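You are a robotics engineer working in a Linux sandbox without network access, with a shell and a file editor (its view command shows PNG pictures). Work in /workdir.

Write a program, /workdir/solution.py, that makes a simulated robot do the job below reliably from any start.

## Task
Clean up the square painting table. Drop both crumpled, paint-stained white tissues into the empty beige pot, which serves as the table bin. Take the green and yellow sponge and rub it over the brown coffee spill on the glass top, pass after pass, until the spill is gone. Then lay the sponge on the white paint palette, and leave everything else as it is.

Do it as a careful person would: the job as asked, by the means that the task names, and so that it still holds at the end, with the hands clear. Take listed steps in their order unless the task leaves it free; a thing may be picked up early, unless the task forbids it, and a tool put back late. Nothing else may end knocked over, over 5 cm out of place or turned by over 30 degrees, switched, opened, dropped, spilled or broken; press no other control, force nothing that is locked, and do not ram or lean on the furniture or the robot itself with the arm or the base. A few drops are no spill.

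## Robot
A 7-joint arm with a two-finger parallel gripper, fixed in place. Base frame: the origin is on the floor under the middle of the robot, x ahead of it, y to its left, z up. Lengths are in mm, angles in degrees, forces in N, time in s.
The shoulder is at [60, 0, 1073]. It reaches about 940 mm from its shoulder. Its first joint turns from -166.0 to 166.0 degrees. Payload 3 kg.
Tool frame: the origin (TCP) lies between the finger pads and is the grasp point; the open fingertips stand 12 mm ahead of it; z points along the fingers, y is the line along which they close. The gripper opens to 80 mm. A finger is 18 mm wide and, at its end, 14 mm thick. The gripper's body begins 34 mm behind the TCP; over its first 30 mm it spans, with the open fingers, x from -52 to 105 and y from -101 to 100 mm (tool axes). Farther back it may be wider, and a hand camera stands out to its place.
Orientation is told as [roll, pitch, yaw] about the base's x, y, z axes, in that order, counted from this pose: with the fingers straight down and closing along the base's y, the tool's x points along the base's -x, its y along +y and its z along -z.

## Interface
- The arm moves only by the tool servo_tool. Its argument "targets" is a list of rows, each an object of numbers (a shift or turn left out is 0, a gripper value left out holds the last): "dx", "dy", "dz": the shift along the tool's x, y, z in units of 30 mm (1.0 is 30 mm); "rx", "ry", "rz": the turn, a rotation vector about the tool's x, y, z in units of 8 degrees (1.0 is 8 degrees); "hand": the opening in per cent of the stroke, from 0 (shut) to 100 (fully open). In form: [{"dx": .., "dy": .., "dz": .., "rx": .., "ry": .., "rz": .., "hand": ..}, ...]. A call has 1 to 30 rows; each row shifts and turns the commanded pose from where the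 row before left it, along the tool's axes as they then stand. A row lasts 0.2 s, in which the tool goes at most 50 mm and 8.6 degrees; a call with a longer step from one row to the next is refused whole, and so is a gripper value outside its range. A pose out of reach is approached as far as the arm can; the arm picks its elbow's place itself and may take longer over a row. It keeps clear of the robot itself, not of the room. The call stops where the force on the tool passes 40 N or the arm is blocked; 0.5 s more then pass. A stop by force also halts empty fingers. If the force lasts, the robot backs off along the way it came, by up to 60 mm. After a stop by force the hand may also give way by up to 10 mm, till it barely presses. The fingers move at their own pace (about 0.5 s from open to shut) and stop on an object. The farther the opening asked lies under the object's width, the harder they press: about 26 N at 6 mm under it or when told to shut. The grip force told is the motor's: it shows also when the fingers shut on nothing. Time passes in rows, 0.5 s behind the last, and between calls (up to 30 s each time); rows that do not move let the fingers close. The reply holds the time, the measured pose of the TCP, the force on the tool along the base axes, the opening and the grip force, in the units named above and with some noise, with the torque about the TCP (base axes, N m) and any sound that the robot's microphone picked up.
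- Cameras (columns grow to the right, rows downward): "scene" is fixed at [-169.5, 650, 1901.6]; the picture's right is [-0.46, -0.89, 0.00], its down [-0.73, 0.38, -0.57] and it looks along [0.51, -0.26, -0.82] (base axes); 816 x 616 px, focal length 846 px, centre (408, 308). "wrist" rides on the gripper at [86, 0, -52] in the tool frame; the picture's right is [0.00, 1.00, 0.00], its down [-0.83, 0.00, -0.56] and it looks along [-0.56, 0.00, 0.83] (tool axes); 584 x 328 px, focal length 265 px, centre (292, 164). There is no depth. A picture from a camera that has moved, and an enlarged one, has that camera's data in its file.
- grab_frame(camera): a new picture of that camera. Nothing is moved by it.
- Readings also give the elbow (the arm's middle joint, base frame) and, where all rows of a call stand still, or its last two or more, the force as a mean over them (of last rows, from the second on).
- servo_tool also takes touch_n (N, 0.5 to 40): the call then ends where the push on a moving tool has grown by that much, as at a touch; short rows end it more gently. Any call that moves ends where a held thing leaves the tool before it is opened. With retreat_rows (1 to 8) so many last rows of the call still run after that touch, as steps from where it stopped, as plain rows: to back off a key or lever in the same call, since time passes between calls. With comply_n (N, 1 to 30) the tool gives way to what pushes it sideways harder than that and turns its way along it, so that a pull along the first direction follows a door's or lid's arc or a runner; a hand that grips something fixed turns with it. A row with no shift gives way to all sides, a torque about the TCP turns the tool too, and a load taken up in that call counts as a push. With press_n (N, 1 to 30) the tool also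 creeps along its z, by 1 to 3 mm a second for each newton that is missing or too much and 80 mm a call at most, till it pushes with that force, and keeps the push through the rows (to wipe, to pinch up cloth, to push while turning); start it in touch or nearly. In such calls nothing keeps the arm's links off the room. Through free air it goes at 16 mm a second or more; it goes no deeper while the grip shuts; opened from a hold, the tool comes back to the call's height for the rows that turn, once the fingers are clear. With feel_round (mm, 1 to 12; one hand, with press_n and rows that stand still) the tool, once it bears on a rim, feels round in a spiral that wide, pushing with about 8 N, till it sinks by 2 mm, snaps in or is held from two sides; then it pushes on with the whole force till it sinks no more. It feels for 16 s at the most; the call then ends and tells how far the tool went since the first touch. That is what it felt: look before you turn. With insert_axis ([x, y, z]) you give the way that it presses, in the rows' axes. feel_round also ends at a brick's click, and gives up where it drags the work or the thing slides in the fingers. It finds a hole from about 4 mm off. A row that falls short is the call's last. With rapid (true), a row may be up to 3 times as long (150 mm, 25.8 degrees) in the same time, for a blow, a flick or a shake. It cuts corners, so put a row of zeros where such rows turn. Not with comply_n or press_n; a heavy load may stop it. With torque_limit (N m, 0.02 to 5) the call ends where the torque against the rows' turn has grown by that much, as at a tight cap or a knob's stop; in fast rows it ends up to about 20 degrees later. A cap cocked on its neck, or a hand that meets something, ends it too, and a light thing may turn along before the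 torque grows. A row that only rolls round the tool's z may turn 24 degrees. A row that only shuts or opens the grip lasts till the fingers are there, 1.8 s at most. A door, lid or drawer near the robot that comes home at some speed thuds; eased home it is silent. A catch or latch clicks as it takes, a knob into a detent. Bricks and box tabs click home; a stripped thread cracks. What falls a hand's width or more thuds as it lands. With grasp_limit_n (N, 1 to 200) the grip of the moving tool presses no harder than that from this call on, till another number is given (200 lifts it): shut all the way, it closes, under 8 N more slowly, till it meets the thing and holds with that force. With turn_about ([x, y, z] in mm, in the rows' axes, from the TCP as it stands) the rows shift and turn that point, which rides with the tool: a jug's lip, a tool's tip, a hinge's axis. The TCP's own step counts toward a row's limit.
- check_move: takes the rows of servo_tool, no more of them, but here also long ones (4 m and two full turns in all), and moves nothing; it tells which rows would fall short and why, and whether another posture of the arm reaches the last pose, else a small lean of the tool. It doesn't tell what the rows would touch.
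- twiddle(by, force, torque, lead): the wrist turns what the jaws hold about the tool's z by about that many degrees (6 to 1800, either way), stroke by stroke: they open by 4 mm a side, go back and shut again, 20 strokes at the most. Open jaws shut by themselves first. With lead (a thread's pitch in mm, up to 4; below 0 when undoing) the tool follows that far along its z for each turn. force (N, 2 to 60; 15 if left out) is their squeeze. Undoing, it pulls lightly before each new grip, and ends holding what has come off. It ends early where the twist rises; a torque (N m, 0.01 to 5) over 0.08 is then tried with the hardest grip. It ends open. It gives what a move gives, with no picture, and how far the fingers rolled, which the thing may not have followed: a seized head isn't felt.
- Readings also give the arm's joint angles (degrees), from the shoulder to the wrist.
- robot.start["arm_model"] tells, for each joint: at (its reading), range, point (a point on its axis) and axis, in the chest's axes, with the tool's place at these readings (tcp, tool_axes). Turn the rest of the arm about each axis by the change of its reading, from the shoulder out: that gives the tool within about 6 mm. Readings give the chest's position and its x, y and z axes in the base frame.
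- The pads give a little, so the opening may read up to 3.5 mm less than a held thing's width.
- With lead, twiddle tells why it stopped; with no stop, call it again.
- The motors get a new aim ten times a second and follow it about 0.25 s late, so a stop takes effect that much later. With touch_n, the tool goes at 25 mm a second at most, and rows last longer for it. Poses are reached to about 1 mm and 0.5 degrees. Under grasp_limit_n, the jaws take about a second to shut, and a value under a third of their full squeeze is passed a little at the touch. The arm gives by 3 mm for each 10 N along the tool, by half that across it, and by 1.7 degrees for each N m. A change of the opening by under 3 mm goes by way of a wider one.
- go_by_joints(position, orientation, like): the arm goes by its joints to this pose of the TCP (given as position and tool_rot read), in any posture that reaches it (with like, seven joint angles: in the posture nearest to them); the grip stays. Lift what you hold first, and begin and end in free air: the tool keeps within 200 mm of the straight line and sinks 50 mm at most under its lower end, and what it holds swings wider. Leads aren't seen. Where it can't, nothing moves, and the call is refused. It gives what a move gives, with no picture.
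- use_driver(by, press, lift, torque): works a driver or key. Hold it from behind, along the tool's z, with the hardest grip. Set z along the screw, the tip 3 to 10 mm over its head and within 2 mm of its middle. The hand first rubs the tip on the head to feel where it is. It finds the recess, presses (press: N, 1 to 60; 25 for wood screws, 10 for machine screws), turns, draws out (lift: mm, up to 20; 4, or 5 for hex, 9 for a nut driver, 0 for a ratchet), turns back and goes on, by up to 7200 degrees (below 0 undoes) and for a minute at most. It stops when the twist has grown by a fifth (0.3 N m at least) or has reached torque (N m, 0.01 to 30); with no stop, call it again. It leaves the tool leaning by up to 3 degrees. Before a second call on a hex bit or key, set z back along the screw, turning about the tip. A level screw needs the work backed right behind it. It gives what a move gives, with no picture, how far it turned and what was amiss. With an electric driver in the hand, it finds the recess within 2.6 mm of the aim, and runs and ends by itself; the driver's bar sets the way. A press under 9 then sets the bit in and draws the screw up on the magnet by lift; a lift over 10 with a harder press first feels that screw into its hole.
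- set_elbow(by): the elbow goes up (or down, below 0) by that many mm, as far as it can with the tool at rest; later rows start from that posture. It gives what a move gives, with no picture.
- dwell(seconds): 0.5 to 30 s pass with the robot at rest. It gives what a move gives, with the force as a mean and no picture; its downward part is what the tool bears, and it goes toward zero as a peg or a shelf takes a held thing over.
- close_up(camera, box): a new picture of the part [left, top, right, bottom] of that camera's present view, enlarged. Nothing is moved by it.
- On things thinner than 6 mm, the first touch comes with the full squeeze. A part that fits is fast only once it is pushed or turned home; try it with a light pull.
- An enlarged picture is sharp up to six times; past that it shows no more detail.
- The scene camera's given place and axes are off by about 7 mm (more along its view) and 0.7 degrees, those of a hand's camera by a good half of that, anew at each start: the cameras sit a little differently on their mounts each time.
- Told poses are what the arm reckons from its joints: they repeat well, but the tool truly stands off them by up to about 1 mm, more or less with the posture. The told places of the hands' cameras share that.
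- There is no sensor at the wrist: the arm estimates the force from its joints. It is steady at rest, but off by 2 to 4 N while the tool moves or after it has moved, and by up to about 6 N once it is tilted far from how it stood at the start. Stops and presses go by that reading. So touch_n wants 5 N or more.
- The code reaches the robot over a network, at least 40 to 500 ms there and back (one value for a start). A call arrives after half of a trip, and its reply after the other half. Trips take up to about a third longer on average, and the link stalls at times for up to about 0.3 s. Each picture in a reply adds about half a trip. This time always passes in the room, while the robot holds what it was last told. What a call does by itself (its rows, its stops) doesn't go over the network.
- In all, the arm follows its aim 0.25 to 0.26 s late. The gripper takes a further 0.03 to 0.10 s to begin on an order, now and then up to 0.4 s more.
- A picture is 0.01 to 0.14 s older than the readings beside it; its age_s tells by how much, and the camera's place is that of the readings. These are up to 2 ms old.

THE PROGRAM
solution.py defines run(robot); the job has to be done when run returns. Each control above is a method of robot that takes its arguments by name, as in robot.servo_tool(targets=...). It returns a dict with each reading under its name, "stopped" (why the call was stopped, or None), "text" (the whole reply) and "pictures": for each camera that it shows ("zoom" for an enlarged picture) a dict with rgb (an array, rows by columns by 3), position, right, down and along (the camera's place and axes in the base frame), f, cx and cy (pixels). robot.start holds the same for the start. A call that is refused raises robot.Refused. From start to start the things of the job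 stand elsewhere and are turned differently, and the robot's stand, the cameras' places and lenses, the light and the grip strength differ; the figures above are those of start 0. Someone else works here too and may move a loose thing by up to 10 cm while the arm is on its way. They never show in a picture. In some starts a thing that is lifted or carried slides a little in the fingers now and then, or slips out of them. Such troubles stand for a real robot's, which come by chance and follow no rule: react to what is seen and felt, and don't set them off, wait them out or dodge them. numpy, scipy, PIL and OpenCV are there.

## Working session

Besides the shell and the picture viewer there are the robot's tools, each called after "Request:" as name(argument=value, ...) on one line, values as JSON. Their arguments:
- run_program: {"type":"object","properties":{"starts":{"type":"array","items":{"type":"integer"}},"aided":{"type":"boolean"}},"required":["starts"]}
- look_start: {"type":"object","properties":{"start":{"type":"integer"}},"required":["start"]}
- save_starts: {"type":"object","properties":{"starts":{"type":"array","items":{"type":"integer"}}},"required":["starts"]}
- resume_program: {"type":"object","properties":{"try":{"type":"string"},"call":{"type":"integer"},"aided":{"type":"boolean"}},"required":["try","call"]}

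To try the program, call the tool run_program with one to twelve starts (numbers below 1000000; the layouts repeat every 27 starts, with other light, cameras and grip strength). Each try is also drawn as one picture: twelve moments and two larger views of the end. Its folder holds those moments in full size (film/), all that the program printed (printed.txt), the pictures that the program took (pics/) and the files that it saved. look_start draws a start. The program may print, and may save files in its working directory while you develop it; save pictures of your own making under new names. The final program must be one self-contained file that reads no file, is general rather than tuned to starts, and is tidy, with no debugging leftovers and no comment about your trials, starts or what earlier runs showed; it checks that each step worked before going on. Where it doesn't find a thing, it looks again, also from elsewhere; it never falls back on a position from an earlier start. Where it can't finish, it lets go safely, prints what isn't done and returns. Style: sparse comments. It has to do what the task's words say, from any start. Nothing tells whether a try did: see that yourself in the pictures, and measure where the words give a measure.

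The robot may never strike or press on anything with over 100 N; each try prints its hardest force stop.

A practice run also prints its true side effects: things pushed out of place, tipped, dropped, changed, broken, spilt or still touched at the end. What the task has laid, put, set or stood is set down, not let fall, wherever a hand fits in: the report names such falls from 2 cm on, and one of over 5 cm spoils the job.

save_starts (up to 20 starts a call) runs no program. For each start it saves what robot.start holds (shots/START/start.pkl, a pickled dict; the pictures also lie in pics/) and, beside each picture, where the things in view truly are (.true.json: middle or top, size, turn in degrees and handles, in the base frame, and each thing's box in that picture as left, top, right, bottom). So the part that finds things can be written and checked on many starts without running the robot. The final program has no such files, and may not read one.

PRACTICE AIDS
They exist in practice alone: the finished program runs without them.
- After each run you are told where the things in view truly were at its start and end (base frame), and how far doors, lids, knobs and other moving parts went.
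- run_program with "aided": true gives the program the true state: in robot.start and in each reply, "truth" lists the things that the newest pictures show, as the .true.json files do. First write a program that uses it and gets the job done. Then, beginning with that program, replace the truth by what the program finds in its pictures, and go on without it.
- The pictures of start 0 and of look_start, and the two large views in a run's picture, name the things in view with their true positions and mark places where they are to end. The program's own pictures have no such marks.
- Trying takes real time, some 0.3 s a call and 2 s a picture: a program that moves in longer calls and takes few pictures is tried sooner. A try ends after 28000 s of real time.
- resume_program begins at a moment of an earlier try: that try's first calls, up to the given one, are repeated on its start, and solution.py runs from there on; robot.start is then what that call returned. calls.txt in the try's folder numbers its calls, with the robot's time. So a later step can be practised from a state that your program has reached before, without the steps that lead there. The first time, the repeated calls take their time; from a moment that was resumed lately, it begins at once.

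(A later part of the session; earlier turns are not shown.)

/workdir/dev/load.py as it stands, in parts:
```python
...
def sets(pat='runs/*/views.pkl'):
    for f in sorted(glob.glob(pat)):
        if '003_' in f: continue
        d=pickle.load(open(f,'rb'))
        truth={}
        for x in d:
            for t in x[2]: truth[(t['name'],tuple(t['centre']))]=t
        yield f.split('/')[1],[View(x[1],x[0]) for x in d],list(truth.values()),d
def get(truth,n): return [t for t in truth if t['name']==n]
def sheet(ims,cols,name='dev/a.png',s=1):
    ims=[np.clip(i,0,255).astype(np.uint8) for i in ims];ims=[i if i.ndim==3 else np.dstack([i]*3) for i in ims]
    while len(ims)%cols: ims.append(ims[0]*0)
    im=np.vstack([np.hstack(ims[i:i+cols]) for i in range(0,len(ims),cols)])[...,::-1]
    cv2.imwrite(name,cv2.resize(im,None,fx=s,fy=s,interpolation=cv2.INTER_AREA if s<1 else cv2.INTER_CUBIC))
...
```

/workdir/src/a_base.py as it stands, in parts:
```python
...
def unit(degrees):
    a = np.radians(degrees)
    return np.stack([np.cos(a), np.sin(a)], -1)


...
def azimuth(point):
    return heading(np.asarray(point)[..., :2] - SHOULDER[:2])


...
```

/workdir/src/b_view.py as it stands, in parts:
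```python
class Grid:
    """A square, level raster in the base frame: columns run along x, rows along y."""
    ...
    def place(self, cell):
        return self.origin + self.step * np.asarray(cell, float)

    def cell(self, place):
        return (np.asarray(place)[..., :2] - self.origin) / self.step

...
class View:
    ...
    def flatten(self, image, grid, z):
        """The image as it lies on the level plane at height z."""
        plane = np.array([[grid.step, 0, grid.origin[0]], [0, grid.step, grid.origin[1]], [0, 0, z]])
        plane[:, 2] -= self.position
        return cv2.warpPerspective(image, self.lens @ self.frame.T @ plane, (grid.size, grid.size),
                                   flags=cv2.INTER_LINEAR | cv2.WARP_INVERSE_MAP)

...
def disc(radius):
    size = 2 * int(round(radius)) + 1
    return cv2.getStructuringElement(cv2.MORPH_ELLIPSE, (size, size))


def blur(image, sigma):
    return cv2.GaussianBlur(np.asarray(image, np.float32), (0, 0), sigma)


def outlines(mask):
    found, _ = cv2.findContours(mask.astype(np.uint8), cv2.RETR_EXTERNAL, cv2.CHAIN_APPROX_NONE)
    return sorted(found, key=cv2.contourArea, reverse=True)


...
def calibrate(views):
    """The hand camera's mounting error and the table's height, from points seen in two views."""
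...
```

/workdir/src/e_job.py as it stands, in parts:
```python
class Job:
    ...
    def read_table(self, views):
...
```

```bash
cd /workdir && cat src/d_plan.py src/e_job.py; cat dev/load.py; tail -30 solution.py
```

```text
def hull_points(near, far, spacing=8.0):
    """Points on the faces of a block, given by the four corners of each end."""
    corners = np.array([near, far], float)[:, [[0, 1], [3, 2]]]
    counts = [int(length(np.diff(corners, axis=i)).max() / spacing) + 2 for i in range(3)]
    cells = np.stack(np.meshgrid(*[np.linspace(0, 1, n) for n in counts]), -1).reshape(-1, 3)
    cells = cells[(np.abs(cells - 0.5) == 0.5).any(1)]
    weights = np.stack([1 - cells, cells], -1)
    return np.einsum("ni,nj,nk,ijkc->nc", weights[:, 0], weights[:, 1], weights[:, 2], corners)


def face(x0, x1, y0, y1, z):
    return [(x0, y0, z), (x1, y0, z), (x1, y1, z), (x0, y1, z)]


def extruded(section, half_width):
    return hull_points(*[[(x, y, z) for x, z in section] for y in (-half_width, half_width)])


HAND = np.vstack([
    hull_points(face(-19.5, 19.5, -101, 101, -34), face(-29, 29, -100, 100, -108)),
    hull_points(face(-52, -30, -15, 15, -45), face(-52, -30, -15, 15, -81)),
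    hull_points(face(-38, 38, -88, -25, -108), face(-38, 38, -88, -25, -146), 12),
    hull_points(face(-8, 8, 44, 100, -108), face(-8, 8, 44, 100, -124), 16),
    extruded([(109, -69), (89, -82), (76, -62.5), (96, -49.5)], 12),
    extruded([(85, -78), (30, -100), (27, -89), (81, -68)], 5),
    *[circle(np.zeros(2), 45 if z > -160 else 52, z)[::4] for z in range(-108, -210, -10)],
])
HAND_ROUGH = HAND[np.unique((HAND // 19).astype(int), axis=0, return_index=True)[1]]
FINGER = np.vstack([hull_points(face(-9, 9, 0, 14.5, 12), face(-9, 9, 0, 14.5, -5), 10),
                    hull_points(face(-10, 10, 5, 20, -15), face(-10.5, 10.5, 10, 26, -27), 16)])


def finger_points(gap):
    gap = np.asarray(gap, float)[..., None, None]
    one = FINGER + gap * np.array([0, 0.5, 0])
    return np.concatenate([one, one * [1, -1, 1]], -2)


def in_room(points, poses):
    frames = np.swapaxes(axes(poses), -1, -2)
    return points.astype(np.float32) @ frames.astype(np.float32) + np.float32(poses[..., None, :3])


def corner_distance(sideways, upward):
    outside = np.sqrt(np.maximum(sideways, 0)**2 + np.maximum(upward, 0)**2)
    return outside + np.minimum(np.maximum(sideways, upward), 0)


class Obstacles:
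    """What stands on the table: upright cylinders, and patches of the grid with a height each."""

    def __init__(self, table, vessels, grid, patches):
        self.table, self.vessels, self.grid = table, vessels, grid
        self.patches = []
        for mask, top in patches:
            if mask.any():
                away = ndimage.distance_transform_edt(~mask) - ndimage.distance_transform_edt(mask)
                self.patches.append((np.float32(away * grid.step).ravel(), float(top)))

    def distance(self, points):
        """The least distance of each set of points from the things."""
        x, y, z = (np.ascontiguousarray(points[..., i], np.float32) for i in range(3))
        least = np.full(x.shape[:-1], 100.0)
        for vessel in self.vessels:
            cx, cy, radius, top = map(float, (*vessel.centre, vessel.radius, vessel.top))
            sideways = np.sqrt((x - cx)**2 + (y - cy)**2) - radius
            least = np.minimum(least, corner_distance(sideways, z - top).min(-1))
        column, row = (np.clip((c - float(o)) / self.grid.step + 0.5, 0, self.grid.size - 1).astype(np.int32)
                       for c, o in zip((x, y), self.grid.origin))
        cells = row * self.grid.size + column
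        for away, top in self.patches:
            least = np.minimum(least, corner_distance(away[cells], z - top).min(-1))
        return least

    def clearance(self, poses, gap, shape=HAND):
        """The room round the hand, wrist and forearm; the fingers may come down to the table."""
        body = in_room(shape, poses)
        wrist, elbow = wrist_and_elbow(poses[..., :3], axes(poses))
        links = np.stack([wrist + part * (elbow - wrist) for part in (0, 0.15, 0.3)], -2)
        room = [self.distance(body), body[..., 2].min(-1) - self.table + 2,
                3 * (self.distance(links) - 72), links[..., 2].min(-1) - self.table - 110]
        if gap is not None:
            room.append(self.distance(in_room(finger_points(gap), poses)) + 1.5)
        return np.min(room, 0)


def crowding(room):
    return 40 * np.exp(-np.maximum(room, 0) / 4.5) + 9 * np.maximum(-room, 0) + 0.1 * np.maximum(30 - room, 0)


def awkwardness(poses):
    """A cost for leaning the hand and for poses near the limits of the arm."""
    tilt = length(poses[..., 3:5])
    spin = poses[..., 5] - azimuth(poses)
    return (0.03 * tilt + 5 * np.maximum(tilt - 40, 0) + 0.1 * overreach(poses)
            + 5 * overreach(poses, 715) + 2 * np.maximum(np.abs(spin - 45) - 145, 0))


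def evolve(cost, low, high, rounds=45):
    """Minimise cost(candidates, hand shape) within bounds, from many random starts."""
    random = np.random.default_rng(0)
    low, high = np.array(low, float), np.array(high, float)
    pool = random.uniform(low, high, (100 * rounds, len(low)))
    costs = cost(pool, HAND_ROUGH)
    for keep, shape, reach in ((rounds, HAND_ROUGH, (0.12, 0.02)), (rounds // 7, HAND, (0.04, 0.004))):
        pool = pool[np.argsort(costs)[:keep]]
        for scale in np.geomspace(*reach, rounds):
            steps = random.normal(0, scale, (12, *pool.shape)) * np.minimum(high - low, 120)
            steps[0] = 0
            trials = np.clip(pool + steps, low, high)
            costs = cost(trials.reshape(-1, len(low)), shape).reshape(12, -1)
            pool, costs = trials[costs.argmin(0), np.arange(keep)], costs.min(0)
    return pool[[costs.argmin()]], costs.min()


@dataclass
class Plan:
    pose: np.ndarray
    gap: float
    room: float
    cost: float


def plan_pinch(tissue, obstacles, rounds=45):
    """A grasp of the tissue, searched over the hand's attitude and the tissue's place in it."""
    def build(q):
        poses = np.c_[np.zeros((len(q), 3)), q[:, :3]]
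        frames = axes(poses)
        poses[:, :3] = tissue.centre - np.einsum("nij,nj->ni", frames, q[:, 3:])
        closing = frames[:, :, 1]
        width = 2 * length(closing @ tissue.spread())
        return poses, closing, width + 10 + 2 * np.abs(q[:, 4]) + 20 * np.abs(closing[:, 2])

    def cost(q, shape):
        poses, closing, gap = build(q)
        tips = in_room(finger_points(gap), poses)[..., 2].min(-1) - (tissue.centre[2] - tissue.half[2])
        lengthwise = np.abs(closing[:, :2] @ unit(tissue.angle))
        loose = (0.06 * q[:, 3]**2 + 0.01 * q[:, 4]**2 + 0.12 * np.maximum(q[:, 5] - 4, 0)**2
                 + 2 * lengthwise + 20 * closing[:, 2]**2)
        return (crowding(obstacles.clearance(poses, gap, shape)) + awkwardness(poses) + loose
                + 10 * np.maximum(2 - tips, 0) + 10 * np.maximum(gap - STROKE, 0))

    ahead = azimuth(tissue.centre)
    best, least = evolve(cost, [-40, -40, ahead - 100, -10, -10, 0], [40, 40, ahead + 190, 10, 10, 12], rounds)
    poses, _, gap = build(best)
    room = obstacles.clearance(poses, gap)[0]
    gaps = np.minimum(gap[0] + np.array([14, 10, 6, 3, 0]), STROKE)
    gap = next(g for g in gaps if obstacles.clearance(poses, g)[0] > min(room, 10) - 0.5)
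    return Plan(poses[0], gap, room, least)


def plan_drop(pot, held_at, gap, yaw, obstacles):
    """A pose that holds the tissue in the pot's mouth, with the fingertips just over the rim."""
    def build(q):
        poses = np.c_[np.zeros((len(q), 3)), q]
        poses[:, :2] = pot.centre - (axes(poses) @ held_at)[:, :2]
        poses[:, 2] = pot.top + 4 - in_room(finger_points(gap), poses)[..., 2].min(-1)
        return poses

    def cost(q, shape):
        poses = build(q)
        return (crowding(obstacles.clearance(poses, None, shape)) + awkwardness(poses)
                + 60 * axes(poses)[:, 2, 1]**2 + 0.005 * np.abs(q[:, 2] - yaw))

    ahead = azimuth(pot.centre)
    best, least = evolve(cost, [-40, -40, ahead - 100], [40, 40, ahead + 190], 28)
    poses = build(best)
    return Plan(poses[0], gap, obstacles.clearance(poses, None)[0], least)


def plan_rim_grip(pot, shift, obstacles):
    """A pinch of the pot's wall from which the pot can be carried by shift without turning."""
    def build(q):
        outward = unit(q[:, 0] + 90) * np.sign(q[:, 2:])
        place = pot.centre + (pot.radius - 2) * outward
        return np.c_[place, np.full(len(q), pot.top - 6), q[:, 1:2] * unit(q[:, 0]), q[:, 0]]

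    def stages(poses):
        return np.array([poses + part * np.r_[shift, 0, 0, 0, 0] for part in (0, 0.33, 0.67, 1)])

    def cost(q, shape):
        poses = stages(build(q))
        room = np.min([obstacles.clearance(stage, RIM_GAP, shape) for stage in poses], 0)
        return crowding(room) + awkwardness(poses[0]) + awkwardness(poses[-1])

    ahead = azimuth(pot.centre)
    best, least = evolve(cost, [ahead - 100, -30, -20], [ahead + 190, 30, 20], 14)
    poses = stages(build(best))[:, 0]
    return Plan(poses[0], RIM_GAP, obstacles.clearance(poses, RIM_GAP).min(), least)


def way_in(plan, obstacles, rise=75.0):
    """The pose above a grasp from which the hand comes down with most room."""
    across = unit(heading(axes(plan.pose)[:, 1]) + 90)
    starts = [shifted(plan.pose, [*(slant * rise * across), rise]) for slant in np.linspace(-0.6, 0.6, 13)]

    def cost(start):
        poses = subdivide([start, plan.pose], 5, 5)
        return (crowding(obstacles.clearance(poses, plan.gap)).mean() + overreach(poses, 715).max()
                + 0.005 * length(start[:2] - plan.pose[:2]))

    return min(starts, key=cost)


def route(start, goal, gap, obstacles, load=None):
    """A path up, across and down. A load, given by its points in the hand, is kept from over glasses."""
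    across = unit(heading(goal - start) + 90)
    glasses = [v for v in obstacles.vessels if not v.is_pot]
    paths = []
    for level in np.arange(max(start[2], goal[2]), max(start[2], goal[2], obstacles.table + 300) + 1, 30):
        up, over = at_height(start, level), at_height(goal, level)
        for swing in (0,) if load is None else range(-160, 161, 40):
            bends = [shifted(up + part * (over - up), swing * across) for part in (0.2, 0.8)]
            paths.append([start, up, *bends, over, goal])

    def cost(path):
        poses = subdivide(path, 12, 5)
        room = obstacles.clearance(poses, gap, HAND_ROUGH) - 3
        total = 0.5 * len(poses) + 20 * overreach(poses, 715).sum()
        if load is not None:
            room = np.minimum(room, obstacles.distance(in_room(load, poses)))
            total += sum(np.maximum(v.radius + 45 - length(poses[:, :2] - v.centre), 0).sum() for v in glasses) / 3
        return total + 3 * crowding(room).sum()

    return min(paths, key=cost)[1:]


class Job:
    def __init__(self, robot):
        self.robot = robot
        self.arm = Arm(robot)
        self.mount = None
        self.table = USUAL_TABLE_HEIGHT
        self.middle = self.grid = self.heights = self.views = None
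        self.vessels, self.tissues = [], []
        self.sponge = self.palette = self.pot_home = None
        self.binned = 0

    @property
    def pot(self):
        return next((v for v in self.vessels if v.is_pot), None)

    def photograph(self):
        picture = self.robot.grab_frame(camera="wrist")["pictures"]["wrist"]
        view = View(picture, self.arm.pose, self.arm.gap)
        LOG.append((self.arm.pose, picture, self.arm.gap))
        if self.mount is not None:
            view.correct(self.mount)
        return view

    def obstacles(self, without=()):
        places = self.grid.places()
        kept = [thing for thing in [*self.vessels, *self.tissues, self.sponge]
                if thing is not None and not any(thing is other for other in without)]
        patches = []
        if self.heights is not None:
            lumps = np.zeros(places.shape[:2], bool)
            for lump in kept:
                if lump is self.sponge:
                    lumps |= self.grid.filled(lump.corners()[:4])
                elif isinstance(lump, Lump):
                    patches.append((oval(self.grid, lump.centre[:2], lump.angle, lump.half) < -5, lump.centre[2] + 6))
            patches.append((lumps | self.clutter, self.table + 36))
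        if self.palette is not None:
            patches.append((self.grid.filled(self.palette), self.table + PALETTE_HEIGHT))
        return Obstacles(self.table, [v for v in kept if isinstance(v, Vessel)], self.grid, patches)

    def travel(self, goal, load=None, without=(), **options):
        path = route(self.arm.pose, goal, self.arm.gap, self.obstacles(without), load)
        ok = self.arm.move(*path, settle=2, **options)
        if DEBUG and (not ok or np.abs(self.arm.pose - goal).max() > 2): print('travel', goal.round(), (self.arm.pose - goal).round(1), self.arm.stopped)
        return ok

    def find_work_area(self):
        self.middle = work_area(View(self.robot.start["pictures"]["scene"]))
        self.grid = Grid(self.middle + 70 * unit(azimuth(self.middle)), 390, 1.5)

    def survey(self):
        ahead = azimuth(self.middle)
        stations = [(out, side, 170, 0.75 * out + 25) for i, out in enumerate((-30, 100, 230))
                    for side in (-180, -60, 60, 180)[::(-1)**i]]
        if self.mount is None:
            stations = [(-120, 0, 0, 60), (0, -160, 85, 0), *stations, (200, 0, 170, 0)]
        views = []
        for out, side, spin, aim in stations:
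            eye = np.r_[self.middle + out * unit(ahead) + side * unit(ahead + 90), self.table + 355]
            self.travel(camera_pose(eye, np.r_[self.middle + aim * unit(ahead), self.table], ahead + spin))
            views.append(self.photograph())
        SURVEYS.append((len(LOG) - len(views), len(LOG), self.middle))
        if self.mount is None:
            self.mount, self.table = calibrate(views)
            print('calib', self.mount.round(1), round(self.table, 1))
        self.read_table(views)

    def read_table(self, views):
        self.views = views
        self.vessels = find_vessels(views, self.grid, self.table)
        for vessel in self.vessels:
            for view in views:
                view.hide(np.r_[circle(vessel.centre, min(vessel.radius + 1, 42), min(vessel.top, self.table + 150)),
                                circle(vessel.centre, min(vessel.radius - 1, 39), self.table)])
        self.heights = height_map(views, self.grid, self.table)
        self.tissues = find_tissues(views, self.grid, self.table, self.heights)
        self.palette = find_palette(views, self.grid, self.table, self.heights)
        self.sponge = find_sponge(views, self.grid, self.table)
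        tall = (self.heights > 18).astype(np.uint8)
        for lump in [*self.tissues, self.sponge]:
            if lump is not None:
                tall[cv2.dilate(self.grid.filled(lump.corners()[:4]).astype(np.uint8), disc(6)) > 0] = 0
        self.clutter = cv2.morphologyEx(tall, cv2.MORPH_OPEN, disc(8)) > 0

    def come_down(self, goal):
        """Close in on goal in stages, so that errors are taken out on the way."""
        start = self.arm.pose
        for part in (0.6, 1.0):
            ok = self.arm.move(start + part * (goal - start), step=5, settle=1, touch_n=9)
            print('  down', (self.arm.pose - start - part * (goal - start)).round(1), self.arm.force, np.round(self.arm.reply['joint angles']), self.arm.stopped)
            if not ok:
                return False
        return True

    def pick_tissue(self, tissue, plan):
        above = way_in(plan, self.obstacles([tissue]))
        self.travel(above)
        self.photograph()
        self.arm.set_gap(plan.gap)
        self.arm.move(above)
        if self.come_down(plan.pose):
            self.arm.set_gap(0, grasp_limit_n=TISSUE_GRIP)
            print('  grip', self.arm.gap, self.arm.reply['finger_force'])
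            self.photograph()
        self.arm.move(above, step=8)
        print('  lifted', self.arm.gap, self.arm.stopped)
        self.photograph()
        return self.arm.gap > 2

    def drop_tissue(self, held_at):
        gap = min(STROKE, self.arm.gap + 35)
        plan = plan_drop(self.pot, held_at, gap, self.arm.pose[5], self.obstacles())
        print('drop', plan)
        load = held_at + 20 * np.r_[np.eye(3), -np.eye(3)]
        self.travel(shifted(plan.pose, [0, 0, 60]), load, step=20)
        self.photograph()
        self.come_down(plan.pose)
        print('  gap', self.arm.gap)
        self.arm.set_gap(gap)
        self.arm.move(shifted(plan.pose, [0, 0, 60]), step=12)
        self.arm.set_gap(STROKE)
        self.photograph()

    def bin_tissues(self):
        for _ in range(2):
            self.survey()
            if not self.tissues:
                break
            plans = [plan_pinch(t, self.obstacles([t])) for t in self.tissues[:2 - self.binned]]
            tissue, plan = min(zip(self.tissues, plans), key=lambda pair: pair[1].cost)
            held_at = axes(plan.pose).T @ (tissue.centre - plan.pose[:3])
            print(plan, held_at)
            if plan.room < 2:
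                break
            if self.pick_tissue(tissue, plan):
                self.tissues = [t for t in self.tissues if t is not tissue]
                self.drop_tissue(held_at * [1, 0, 1])
                self.binned += 1
            self.arm.set_gap(STROKE)
import glob,pickle,json,time,os,sys
exec(''.join(open(f).read() for f in sorted(glob.glob('/workdir/src/*.py'))))
def sets(pat='runs/*/views.pkl'):
    for f in sorted(glob.glob(pat)):
        if '003_' in f: continue
        d=pickle.load(open(f,'rb'))
        truth={}
        for x in d:
            for t in x[2]: truth[(t['name'],tuple(t['centre']))]=t
        yield f.split('/')[1],[View(x[1],x[0]) for x in d],list(truth.values()),d
def get(truth,n): return [t for t in truth if t['name']==n]
def sheet(ims,cols,name='dev/a.png',s=1):
    ims=[np.clip(i,0,255).astype(np.uint8) for i in ims];ims=[i if i.ndim==3 else np.dstack([i]*3) for i in ims]
    while len(ims)%cols: ims.append(ims[0]*0)
    im=np.vstack([np.hstack(ims[i:i+cols]) for i in range(0,len(ims),cols)])[...,::-1]
    cv2.imwrite(name,cv2.resize(im,None,fx=s,fy=s,interpolation=cv2.INTER_AREA if s<1 else cv2.INTER_CUBIC))
np.set_printoptions(suppress=True,linewidth=200,precision=2)
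        self.arm.set_gap(gap)
        self.arm.move(shifted(plan.pose, [0, 0, 60]), step=12)
        self.arm.set_gap(STROKE)
        self.photograph()

    def bin_tissues(self):
        for _ in range(2):
            self.survey()
            if not self.tissues:
                break
            plans = [plan_pinch(t, self.obstacles([t])) for t in self.tissues[:2 - self.binned]]
            tissue, plan = min(zip(self.tissues, plans), key=lambda pair: pair[1].cost)
            held_at = axes(plan.pose).T @ (tissue.centre - plan.pose[:3])
            print(plan, held_at)
            if plan.room < 2:
                break
            if self.pick_tissue(tissue, plan):
                self.tissues = [t for t in self.tissues if t is not tissue]
                self.drop_tissue(held_at * [1, 0, 1])
                self.binned += 1
            self.arm.set_gap(STROKE)
import pickle
def run(robot):
    job=Job(robot)
    try:
        job.find_work_area();job.bin_tissues()
        a=job.arm
        print(robot.check_move(targets=rows_along(np.array([a.pose,shifted(a.pose,[0,0,50]),shifted(a.pose,[400,0,50])]))))
        p=np.r_[job.pot.centre,job.table];job.travel(camera_pose(p+[0,0,320],p,azimuth(p)+170));job.photograph()
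    finally: pickle.dump((LOG,SURVEYS),open('log.pkl','wb'))
```

View /workdir/start0/pics/000_scene.png

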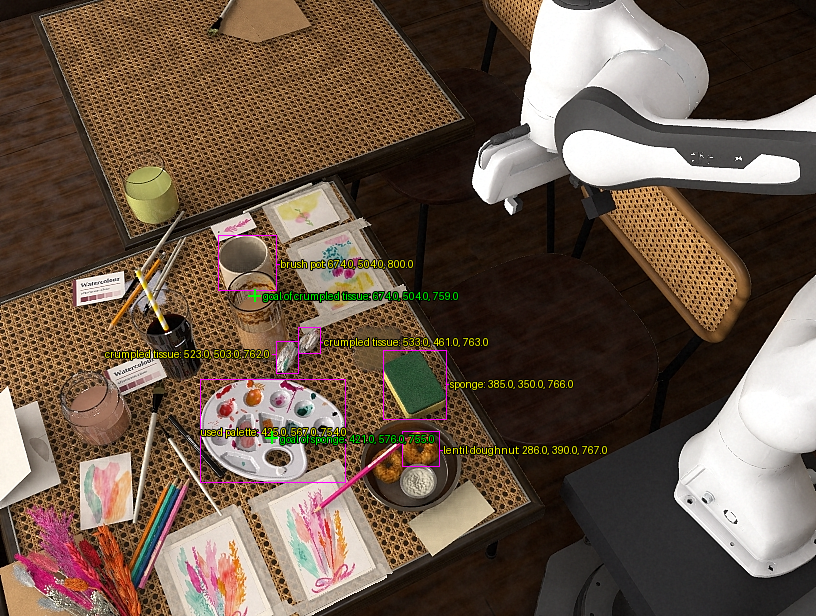

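```bash
cd /workdir && cat runs/006_start0/printed.txt | cut -c1-260 | tail -50; cat > dev/t9.py <<'E'
exec(open('dev/load.py').read())
LOG,S=pickle.load(open(f'runs/{sys.argv[1]}/log.pkl','rb'))
ins=set(i for a,b,_ in S for i in range(a,b))
print(len(LOG),S)
sheet([l[1]['rgb'] for i,l in enumerate(LOG) if i not in ins],3)
E
python3 dev/t9.py 006_start0
```

```text
calib [-2.9  1.1 -5.8  0.2 -0.1  0.1] 751.3
   cand [533.2 461.7] [122.2  23.8  12.5] 0.73 22.0 8.0
   cand [519.7 506.7] [131.7  26.7  12. ] 0.68 24.0 8.0
   cand [230.5 408.1] [137.2  22.8  13.7] 0.49 32.0 32.0
   cand [192.  427.3] [90.1 26.6 13.2] 0.42 34.0 0
   sponge [63. 93.]
Plan(pose=array([530.6, 459.2, 768.5,  13.1,  26.6,  63.3]), gap=69.19756910949162, room=14.690052032470703, cost=6.065544912146202) [-0.6 -1.2  5.8]
  down [-0.1  0.4  0.4  0.1 -0.1 -0.3] [ 0.2 -2.   0.2] [ 20.  40.  22. 122.  -4.  -7. -25.] None
  down [-0.6 -0.3 -0.7  0.  -0.  -0.2] [-0.5 -1.9  0.5] [ 23.  46.  19. 117.  -4.  -8. -25.] None
  grip 7.6 9.2
  lifted 7.6 None
drop Plan(pose=array([674.4, 505. , 869. ,   0.2,   3.1, 133.2]), gap=42.6, room=30.20221519470215, cost=0.5796477561349113)
  down [-0.3 -0.1  0.3  0.1  0.  -0.1] [ 1.1 -0.5  0.6] [ 23.  63.  32.  53. -28.  68. -84.] None
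  down [-0.1  0.5 -0.8 -0.3  0.2 -0.2] [-0.2 -0.4  0.4] [ 23.  65.  32.  52. -28.  67. -85.] None
  gap 7.6
   cand [518.4 504.6] [135.9  27.7  11.1] 0.69 24.0 8.0
   cand [256.6 873.4] [42.6 26.  12.2] 0.45 34.0 28.0
   sponge [63. 93.]
Plan(pose=array([509. , 495.6, 771.5,  29.9,  -2.1, -12.1]), gap=80.0, room=5.658416748046875, cost=23.206449663947744) [-2.4 10.  11.1]
  down [ 0.2 -0.2  0.   0.1 -0.   0.3] [-0.8 -1.7 -1.2] [-65. -79. 114. 106.  71.  36.  34.] None
  down [-0.6 -0.2 -0.5 -0.2 -0.   0.1] [-1.7 -1.5  0.6] [-69. -81. 117. 103.  73.  34.  33.] None
  grip 5.0 11.2
  lifted 5.0 None
drop Plan(pose=array([672.2, 506.4, 869.8,  -1.1,   4.3, -32.3]), gap=40.0, room=30.044921875, cost=0.45041337364233164)
  down [ 0.4  0.4 -0.2  0.  -0.1  0.2] [0.5 0.2 1.6] [-116.  -75.  117.   49.   65.   80.   53.] None
  down [-0.5 -0.6  1.  -0.3  0.  -0.2] [ 0.5 -0.9  0.9] [-115.  -76.  118.   50.   66.   79.   53.] None
  gap 5.0
{'stopped': None, 'text': 'would fall short: row 2 (row 2: the arm is stretched; short by 389.0 mm and 0.0 degrees; no clear posture reaches the last pose from here)', 'would fall short': 'row 2 (row 2: the arm is stretched; short by 389.0 mm and 0.0 degrees; 
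38 [(0, 15, array([451.77, 472.51])), (20, 32, array([451.77, 472.51]))]
```

View /workdir/dev/a.png

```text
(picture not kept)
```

```bash
cd /workdir && cat dev/t6.py && cat > dev/t10.py <<'E'
exec(open('dev/load.py').read())
DEBUG=False
import warnings; warnings.simplefilter('ignore')
data=[]
for name,views,truth,d in sets('runs/005_*/views.pkl'):
    mount,table=calibrate(views)
    data.append((name,views,truth,table))
    print(name,len(views),sorted(set(t['name'] for t in truth)))
pickle.dump([(n,[v.__dict__ for v in vs],t,tb) for n,vs,t,tb in data],open('dev/cal.pkl','wb'))
E
python3 dev/t10.py; cat shots/0/pics/*scene*.true.json | head -c 2500
```

```text
exec(open('dev/load.py').read())
ims=[]
for n,V,truth,d in sets():
    m,z=calibrate(V);t=time.time();print(n)
    c=np.array(get(truth,'ribbed glass')[0]['centre'][:2]);c=c-60*unit(azimuth(c))
    G=Grid(c,390,1.5)
    ves=find_vessels(V,G,z);print('  ',[(*v.centre.round().tolist(),round(float(v.radius),1),round(float(v.top-z)),v.is_pot) for v in ves],round(time.time()-t,1))
    for q in ves:
        for v in V: v.hide(np.r_[q.rim(1),circle(q.centre,q.radius-1,z)])
    H=height_map(V,G,z)
    T=find_tissues(V,G,z,H);P=find_palette(V,G,z,H);S=find_sponge(V,G,z)
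    print('   true',[x['centre'][:2] for x in get(truth,'crumpled tissue')],S.centre-get(truth,'sponge')[0]['centre'],S.angle,cv2.contourArea(P.astype(np.float32)),round(time.time()-t,1))
    im=np.ascontiguousarray(cv2.applyColorMap((np.clip(np.nan_to_num(H,nan=-8)+8,0,50)*5).astype(np.uint8),cv2.COLORMAP_TURBO)[...,::-1])
    cv2.polylines(im,[G.cell(P).astype(np.int32)],True,(255,255,255))
    for x in T: cv2.ellipse(im,(G.cell(x.centre),x.half[:2]*2/G.step,x.angle),(0,0,0))
    ims.append(im)
sheet(ims[:6],3)
005_start0 11 ['bottom tape on the garden painting', 'brush pot', 'chutney cup', 'class card', 'crumpled tissue', 'fineliner pen', 'flared glass', 'garden painting', 'left tape on the garden painting', 'left tape on the unfinished painting', 'left tape on the yellow painting', 'lentil doughnut', 'magenta pencil', 'pen cap', 'pencil', 'ribbed glass', 'right tape on the garden painting', 'right tape on the unfinished painting', 'right tape on the yellow painting', 'rinse jar', 'size one fine brush', 'size sixteen flat brush', 'size two fine brush', 'size zero fine brush', 'sponge', 'steel bowl', 'striped paper straw', 'top tape on the finished painting', 'top tape on the garden painting', 'top tape on the unfinished painting', 'unfinished bouquet painting', 'used palette', 'yellow painting']
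005_start14 11 ['bottom tape on the garden painting', 'brush pot', 'chutney cup', 'class card', 'colour test card', 'crumpled tissue', 'fineliner pen', 'flared glass', 'garden painting', 'left tape on the garden painting', 'left tape on the unfinished painting', 'left tape on the yellow painting', 'lentil doughnut', 'magenta pencil', 'pen cap', 'pencil', 'pink test scrap', 'ribbed glass', 'right tape on the garden painting', 'right tape on the unfinished painting', 'rinse jar', 'size eight round brush', 'size one fine brush', 'size six round brush', 'size sixteen flat brush', 'size two fine brush', 'size zero fine brush', 'sponge', 'steel bowl', 'striped paper straw', 'top tape on the garden painting', 'top tape on the unfinished painting', 'unfinished bouquet painting', 'used palette', 'yellow painting']
005_start15 11 ['bottom tape on the garden painting', 'brush pot', 'chutney cup', 'class card', 'crumpled tissue', 'fineliner pen', 'flared glass', 'garden painting', 'left tape on the garden painting', 'left tape on the unfinished painting', 'left tape on the yellow painting', 'lentil doughnut', 'magenta pencil', 'pen cap', 'ribbed glass', 'right tape on the garden painting', 'right tape on the unfinished painting', 'right tape on the yellow painting', 'rinse jar', 'size one fine brush', 'size sixteen flat brush', 'size two fine brush', 'size zero fine brush', 'sponge', 'steel bowl', 'striped paper straw', 'top tape on the finished painting', 'top tape on the garden painting', 'top tape on the unfinished painting', 'unfinished bouquet painting', 'used palette', 'yellow painting']
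005_start16 11 ['bottom tape on the garden painting', 'brush pot', 'chutney cup', 'class card', 'cream paper scrap', 'crumpled tissue', 'fineliner pen', 'flared glass', 'garden painting', 'left tape on the garden painting', 'left tape on the yellow painting', 'lentil doughnut', 'magenta pencil', 'pen cap', 'pink test scrap', 'ribbed glass', 'right tape on the garden painting', 'right tape on the unfinished painting', 'right tape on the yellow painting', 'rinse jar', 'size one fine brush', 'size six round brush', 'size sixteen flat brush', 'size two fine brush', 'size zero fine brush', 'sponge', 'steel bowl', 'striped paper straw', 'top tape on the garden painting', 'top tape on the unfinished painting', 'top tape on the yellow painting', 'unfinished bouquet painting', 'used palette', 'yellow painting']
005_start19 11 ['bottom tape on the garden painting', 'brush pot', 'chutney cup', 'class card', 'cream paper scrap', 'crumpled tissue', 'fineliner pen', 'flared glass', 'garden painting', 'left tape on the garden painting', 'left tape on the unfinished painting', 'left tape on the yellow painting', 'lentil doughnut', 'magenta pencil', 'pen cap', 'pink test scrap', 'ribbed glass', 'right tape on the garden painting', 'right tape on the unfinished painting', 'rinse jar', 'size one fine brush', 'size sixteen flat brush', 'sponge', 'steel bowl', 'striped paper straw', 'top tape on the finished painting', 'top tape on the garden painting', 'top tape on the unfinished painting', 'unfinished bouquet painting', 'used palette', 'yellow painting']
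005_start2 11 ['bottom tape on the garden painting', 'brush pot', 'chutney cup', 'class card', 'cream paper scrap', 'crumpled tissue', 'fineliner pen', 'flared glass', 'garden painting', 'left tape on the garden painting', 'left tape on the unfinished painting', 'left tape on the yellow painting', 'lentil doughnut', 'magenta pencil', 'pen cap', 'ribbed glass', 'right tape on the garden painting', 'right tape on the unfinished painting', 'rinse jar', 'size one fine brush', 'size sixteen flat brush', 'size two fine brush', 'sponge', 'steel bowl', 'striped paper straw', 'top tape on the finished painting', 'top tape on the garden painting', 'top tape on the unfinished painting', 'unfinished bouquet painting', 'used palette', 'yellow painting']
005_start7 11 ['bottom tape on the garden painting', 'brush pot', 'chutney cup', 'class card', 'cream paper scrap', 'crumpled tissue', 'fineliner pen', 'flared glass', 'garden painting', 'left tape on the garden painting', 'left tape on the unfinished painting', 'left tape on the yellow painting', 'lentil doughnut', 'magenta pencil', 'pen cap', 'pink test scrap', 'ribbed glass', 'right tape on the garden painting', 'right tape on the unfinished painting', 'right tape on the yellow painting', 'rinse jar', 'size one fine brush', 'size sixteen flat brush', 'size two fine brush', 'sponge', 'steel bowl', 'striped paper straw', 'top tape on the finished painting', 'top tape on the garden painting', 'top tape on the unfinished painting', 'unfinished bouquet painting', 'used palette', 'yellow painting']
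005_start9 11 ['bottom tape on the garden painting', 'brush pot', 'chutney cup', 'class card', 'cream paper scrap', 'crumpled tissue', 'fineliner pen', 'flared glass', 'garden painting', 'left tape on the garden painting', 'left tape on the unfinished painting', 'left tape on the yellow painting', 'lentil doughnut', 'magenta pencil', 'pen cap', 'pencil', 'pink test scrap', 'ribbed glass', 'right tape on the garden painting', 'right tape on the unfinished painting', 'right tape on the yellow painting', 'rinse jar', 'size one fine brush', 'size six round brush', 'size sixteen flat brush', 'size two fine brush', 'size zero fine brush', 'sponge', 'steel bowl', 'striped paper straw', 'top tape on the garden painting', 'top tape on the unfinished painting', 'top tape on the yellow painting', 'unfinished bouquet painting', 'used palette', 'yellow painting']
{"time_s": 0.0, "things": [{"name": "crumpled tissue", "centre": [523.0, 503.0, 762.0], "corners": [[543.0, 490.0, 763.0], [506.0, 525.0, 763.0], [502.0, 520.0, 765.0], [528.0, 482.0, 759.0]], "top_z": 776.0, "box": [276, 341, 298, 373]}, {"name": "brush pot", "centre": [674.0, 504.0, 800.0], "size": [80.0, 80.0, 100.0], "yaw": -150.0, "tilt": 0, "foot_top_z": [750.0, 850.0], "box": [218, 235, 276, 290]}, {"name": "crumpled tissue", "centre": [533.0, 461.0, 763.0], "corners": [[547.0, 443.0, 767.0], [528.0, 481.0, 763.0], [518.0, 473.0, 765.0], [535.0, 443.0, 762.0]], "top_z": 776.0, "box": [298, 327, 320, 353]}, {"name": "sponge", "centre": [385.0, 350.0, 766.0], "corners": [[430.0, 320.0, 779.0], [430.0, 380.0, 753.0], [340.0, 380.0, 753.0], [340.0, 320.0, 753.0]], "top_z": 782.0, "box": [383, 350, 446, 419]}, {"name": "used palette", "centre": [425.0, 567.0, 754.0], "size": [201.0, 188.0, 9.0], "yaw": -90.0, "tilt": 0, "foot_top_z":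 [750.0, 759.0], "box": [200, 379, 345, 482]}, {"name": "lentil doughnut", "centre": [286.0, 390.0, 767.0], "corners": [[313.0, 392.0, 765.0], [278.0, 415.0, 768.0], [263.0, 373.0, 771.0], [294.0, 364.0, 765.0]], "top_z": 783.0, "box": [402, 431, 439, 466]}]}
```

```bash
cd /workdir && cat >> dev/load.py <<'E'
import warnings; warnings.simplefilter('ignore')
def cal():
    for n,vs,t,tb in pickle.load(open('/workdir/dev/cal.pkl','rb')):
        V=[]
        for d in vs:
            v=View.__new__(View);v.__dict__.update(d);V.append(v)
        yield n,V,t,tb
E
cat > dev/t11.py <<'E'
exec(open('dev/load.py').read())
DEBUG=False
ims=[]
for n,V,truth,z in cal():
    s=np.array(get(truth,'sponge')[0]['centre'][:2]);g=np.array(get(truth,'ribbed glass')[0]['centre'][:2])
    G=Grid(0.65*s+0.35*g,215,1.0)
    fl=np.array([np.where(v.flatten(v.usable,G,z)[...,None]>0,v.flatten(v.rgb,G,z-3).astype(np.float32),np.nan) for v in V])
    ims.append(np.nan_to_num(np.nanmedian(fl,0))[::-1])
sheet(ims,4)
E
python3 dev/t11.py
```

```text
(no output)
```

View /workdir/dev/a.png

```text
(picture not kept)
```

```bash
cd /workdir && cat >> src/c_find.py <<'E'


def mosaic(views, grid, z):
    """The median of the views on a level plane, which is free of glare; black where none sees it."""
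    layers = np.array([v.flatten(v.rgb, grid, z) for v in views], np.int16)
    seen = np.array([v.flatten(v.usable.astype(np.float32), grid, z) > 0.99 for v in views])
    layers[~seen] = 999
    middle = np.maximum(seen.sum(0) - 1, 0) // 2
    picture = np.take_along_axis(np.sort(layers, 0), middle[None, ..., None], 0)[0]
    return np.float32(picture * seen.any(0)[..., None])


def evenness(picture, grid):
    """Near 1 on plain surfaces, low where the cane under the glass shows its dark holes."""
    grey, probe = blur(picture[..., :2].mean(2), 1 / grid.step) + 4, disc(9 / grid.step)
    return cv2.morphologyEx(grey, cv2.MORPH_OPEN, probe) / cv2.morphologyEx(grey, cv2.MORPH_CLOSE, probe)


def find_spill(picture, grid, heights):
    """The outline of the brown film that veils the cane, or None."""
    even, colour = evenness(picture, grid), blur(picture, 2 / grid.step) + 1
    cane = (even < 0.45) & (heights < 2) & (colour[..., 0] > 1.3 * colour[..., 2])
    if not cane.any():
        return None
    tint = np.log(colour / colour[cane].mean(0))
    brown = (np.abs(tint[..., 1]) < 0.6) & (np.abs(tint - tint[..., 1:2]).max(2) < 0.25)
    film = cv2.morphologyEx(np.uint8(brown & (even > 0.6)), cv2.MORPH_OPEN, disc(12 / grid.step))
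    best, most = None, 0.3
    for outline in outlines(film):
        inside = cv2.drawContours(np.zeros_like(film), [outline], -1, 1, -1)
        around = cv2.dilate(inside, disc(15 / grid.step)) > inside
        area = inside.sum() * grid.step**2
        score = cane[around].mean() * (heights[inside > 0] < 4).mean() * min(1, area / 4000)
        if DEBUG: print('   film', grid.place(outline[:, 0]).mean(0), area, round(cane[around].mean(), 2), round((heights[inside > 0] < 4).mean(), 2), (100 * tint[inside > 0].mean(0)), round(even[inside > 0].mean(), 2))
        if score > most and area < 16000:
            best, most = grid.place(outline[:, 0]), score
    return best
E
cat > dev/t11.py <<'E'
exec(open('dev/load.py').read())
ims=[];out=[]
for n,V,truth,z in cal():
    DEBUG=False
    c=np.array(get(truth,'ribbed glass')[0]['centre'][:2]);c=c-60*unit(azimuth(c))
    J=Job.__new__(Job);J.grid=G=Grid(c,390,1.5);J.table=z
    J.read_table(V);out.append((n,J.heights))
    DEBUG=True;print(n)
    P=mosaic(V,G,z-3);S=find_spill(P,G,J.heights)
    im=np.ascontiguousarray(P.astype(np.uint8))
    if S is not None: cv2.polylines(im,[G.cell(S).astype(np.int32)],True,(0,255,255))
    ims+=[im[::-1]]
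sheet(ims[:6],3)
E
python3 dev/t11.py
```

```text
005_start0
   film [483.09 367.44] 6603.75 0.63 0.99 [-1.27  6.44 15.12] 0.86
   film [885.07 707.08] 479.25 0.0 0.0 [-47.2  -50.46 -34.16] 0.89
   film [607.57 378.58] 479.25 0.0 1.0 [37.68 52.36 45.3 ] 0.96
005_start14
   film [535.18 316.76] 5728.5 0.56 0.92 [-7.14  0.52  8.51] 0.85
   film [933.09 643.47] 3064.5 0.0 0.0 [-37.67 -42.76 -33.07] 0.86
   film [655.12 325.33] 479.25 0.0 1.0 [33.72 48.48 39.9 ] 0.97
005_start15
   film [532.57 366.65] 6756.75 0.55 0.99 [-12.92  -6.48   1.77] 0.86
   film [927.15 697.15] 2009.25 0.0 0.0 [-40.37 -44.91 -31.96] 0.89
005_start16
   film [529.05 315.26] 7434.0 0.35 0.89 [-10.73  -4.03   3.57] 0.84
   film [871.43 753.21] 1611.0 0.0 0.0 [ 0.23  4.41 16.99] 0.72
   film [650.28 328.43] 1426.5 0.0 1.0 [34.17 50.53 48.13] 0.96
   film [949.68 587.88] 787.5 0.0 0.0 [-16.77 -11.26  -5.26] 0.72
   film [714.37 818.26] 571.5 0.0 0.0 [ 2.52  5.46 15.98] 0.75
005_start19
   film [ 315.82 -532.56] 6567.75 0.67 0.99 [-5.95  1.04  9.21] 0.86
   film [ 646.63 -929.42] 2517.75 0.0 0.0 [-39.37 -44.27 -33.25] 0.89
   film [ 327.79 -648.52] 938.25 0.0 1.0 [32.86 48.09 41.75] 0.95
   film [ 533.71 -953.18] 652.5 0.0 0.0 [-1.86 16.45 13.3 ] 0.88
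005_start2
   film [ 601.21 -150.15] 6489.0 0.64 1.0 [-1.55  5.11 11.11] 0.86
   film [1095.64 -201.25] 922.5 0.0 0.0 [-31.92 -31.19 -16.25] 0.83
   film [ 385.64 -481.41] 297.0 0.0 0.0 [ -3.95  -7.2  -10.68] 0.76
005_start7
   film [533.34 266.6 ] 6540.75 0.67 1.0 [-3.03  4.12 12.3 ] 0.85
   film [934.25 597.59] 3278.25 0.0 0.0 [-30.78 -35.38 -23.97] 0.86
005_start9
   film [531.37 266.43] 6491.25 0.6 0.9 [ 0.28  7.58 13.53] 0.86
```

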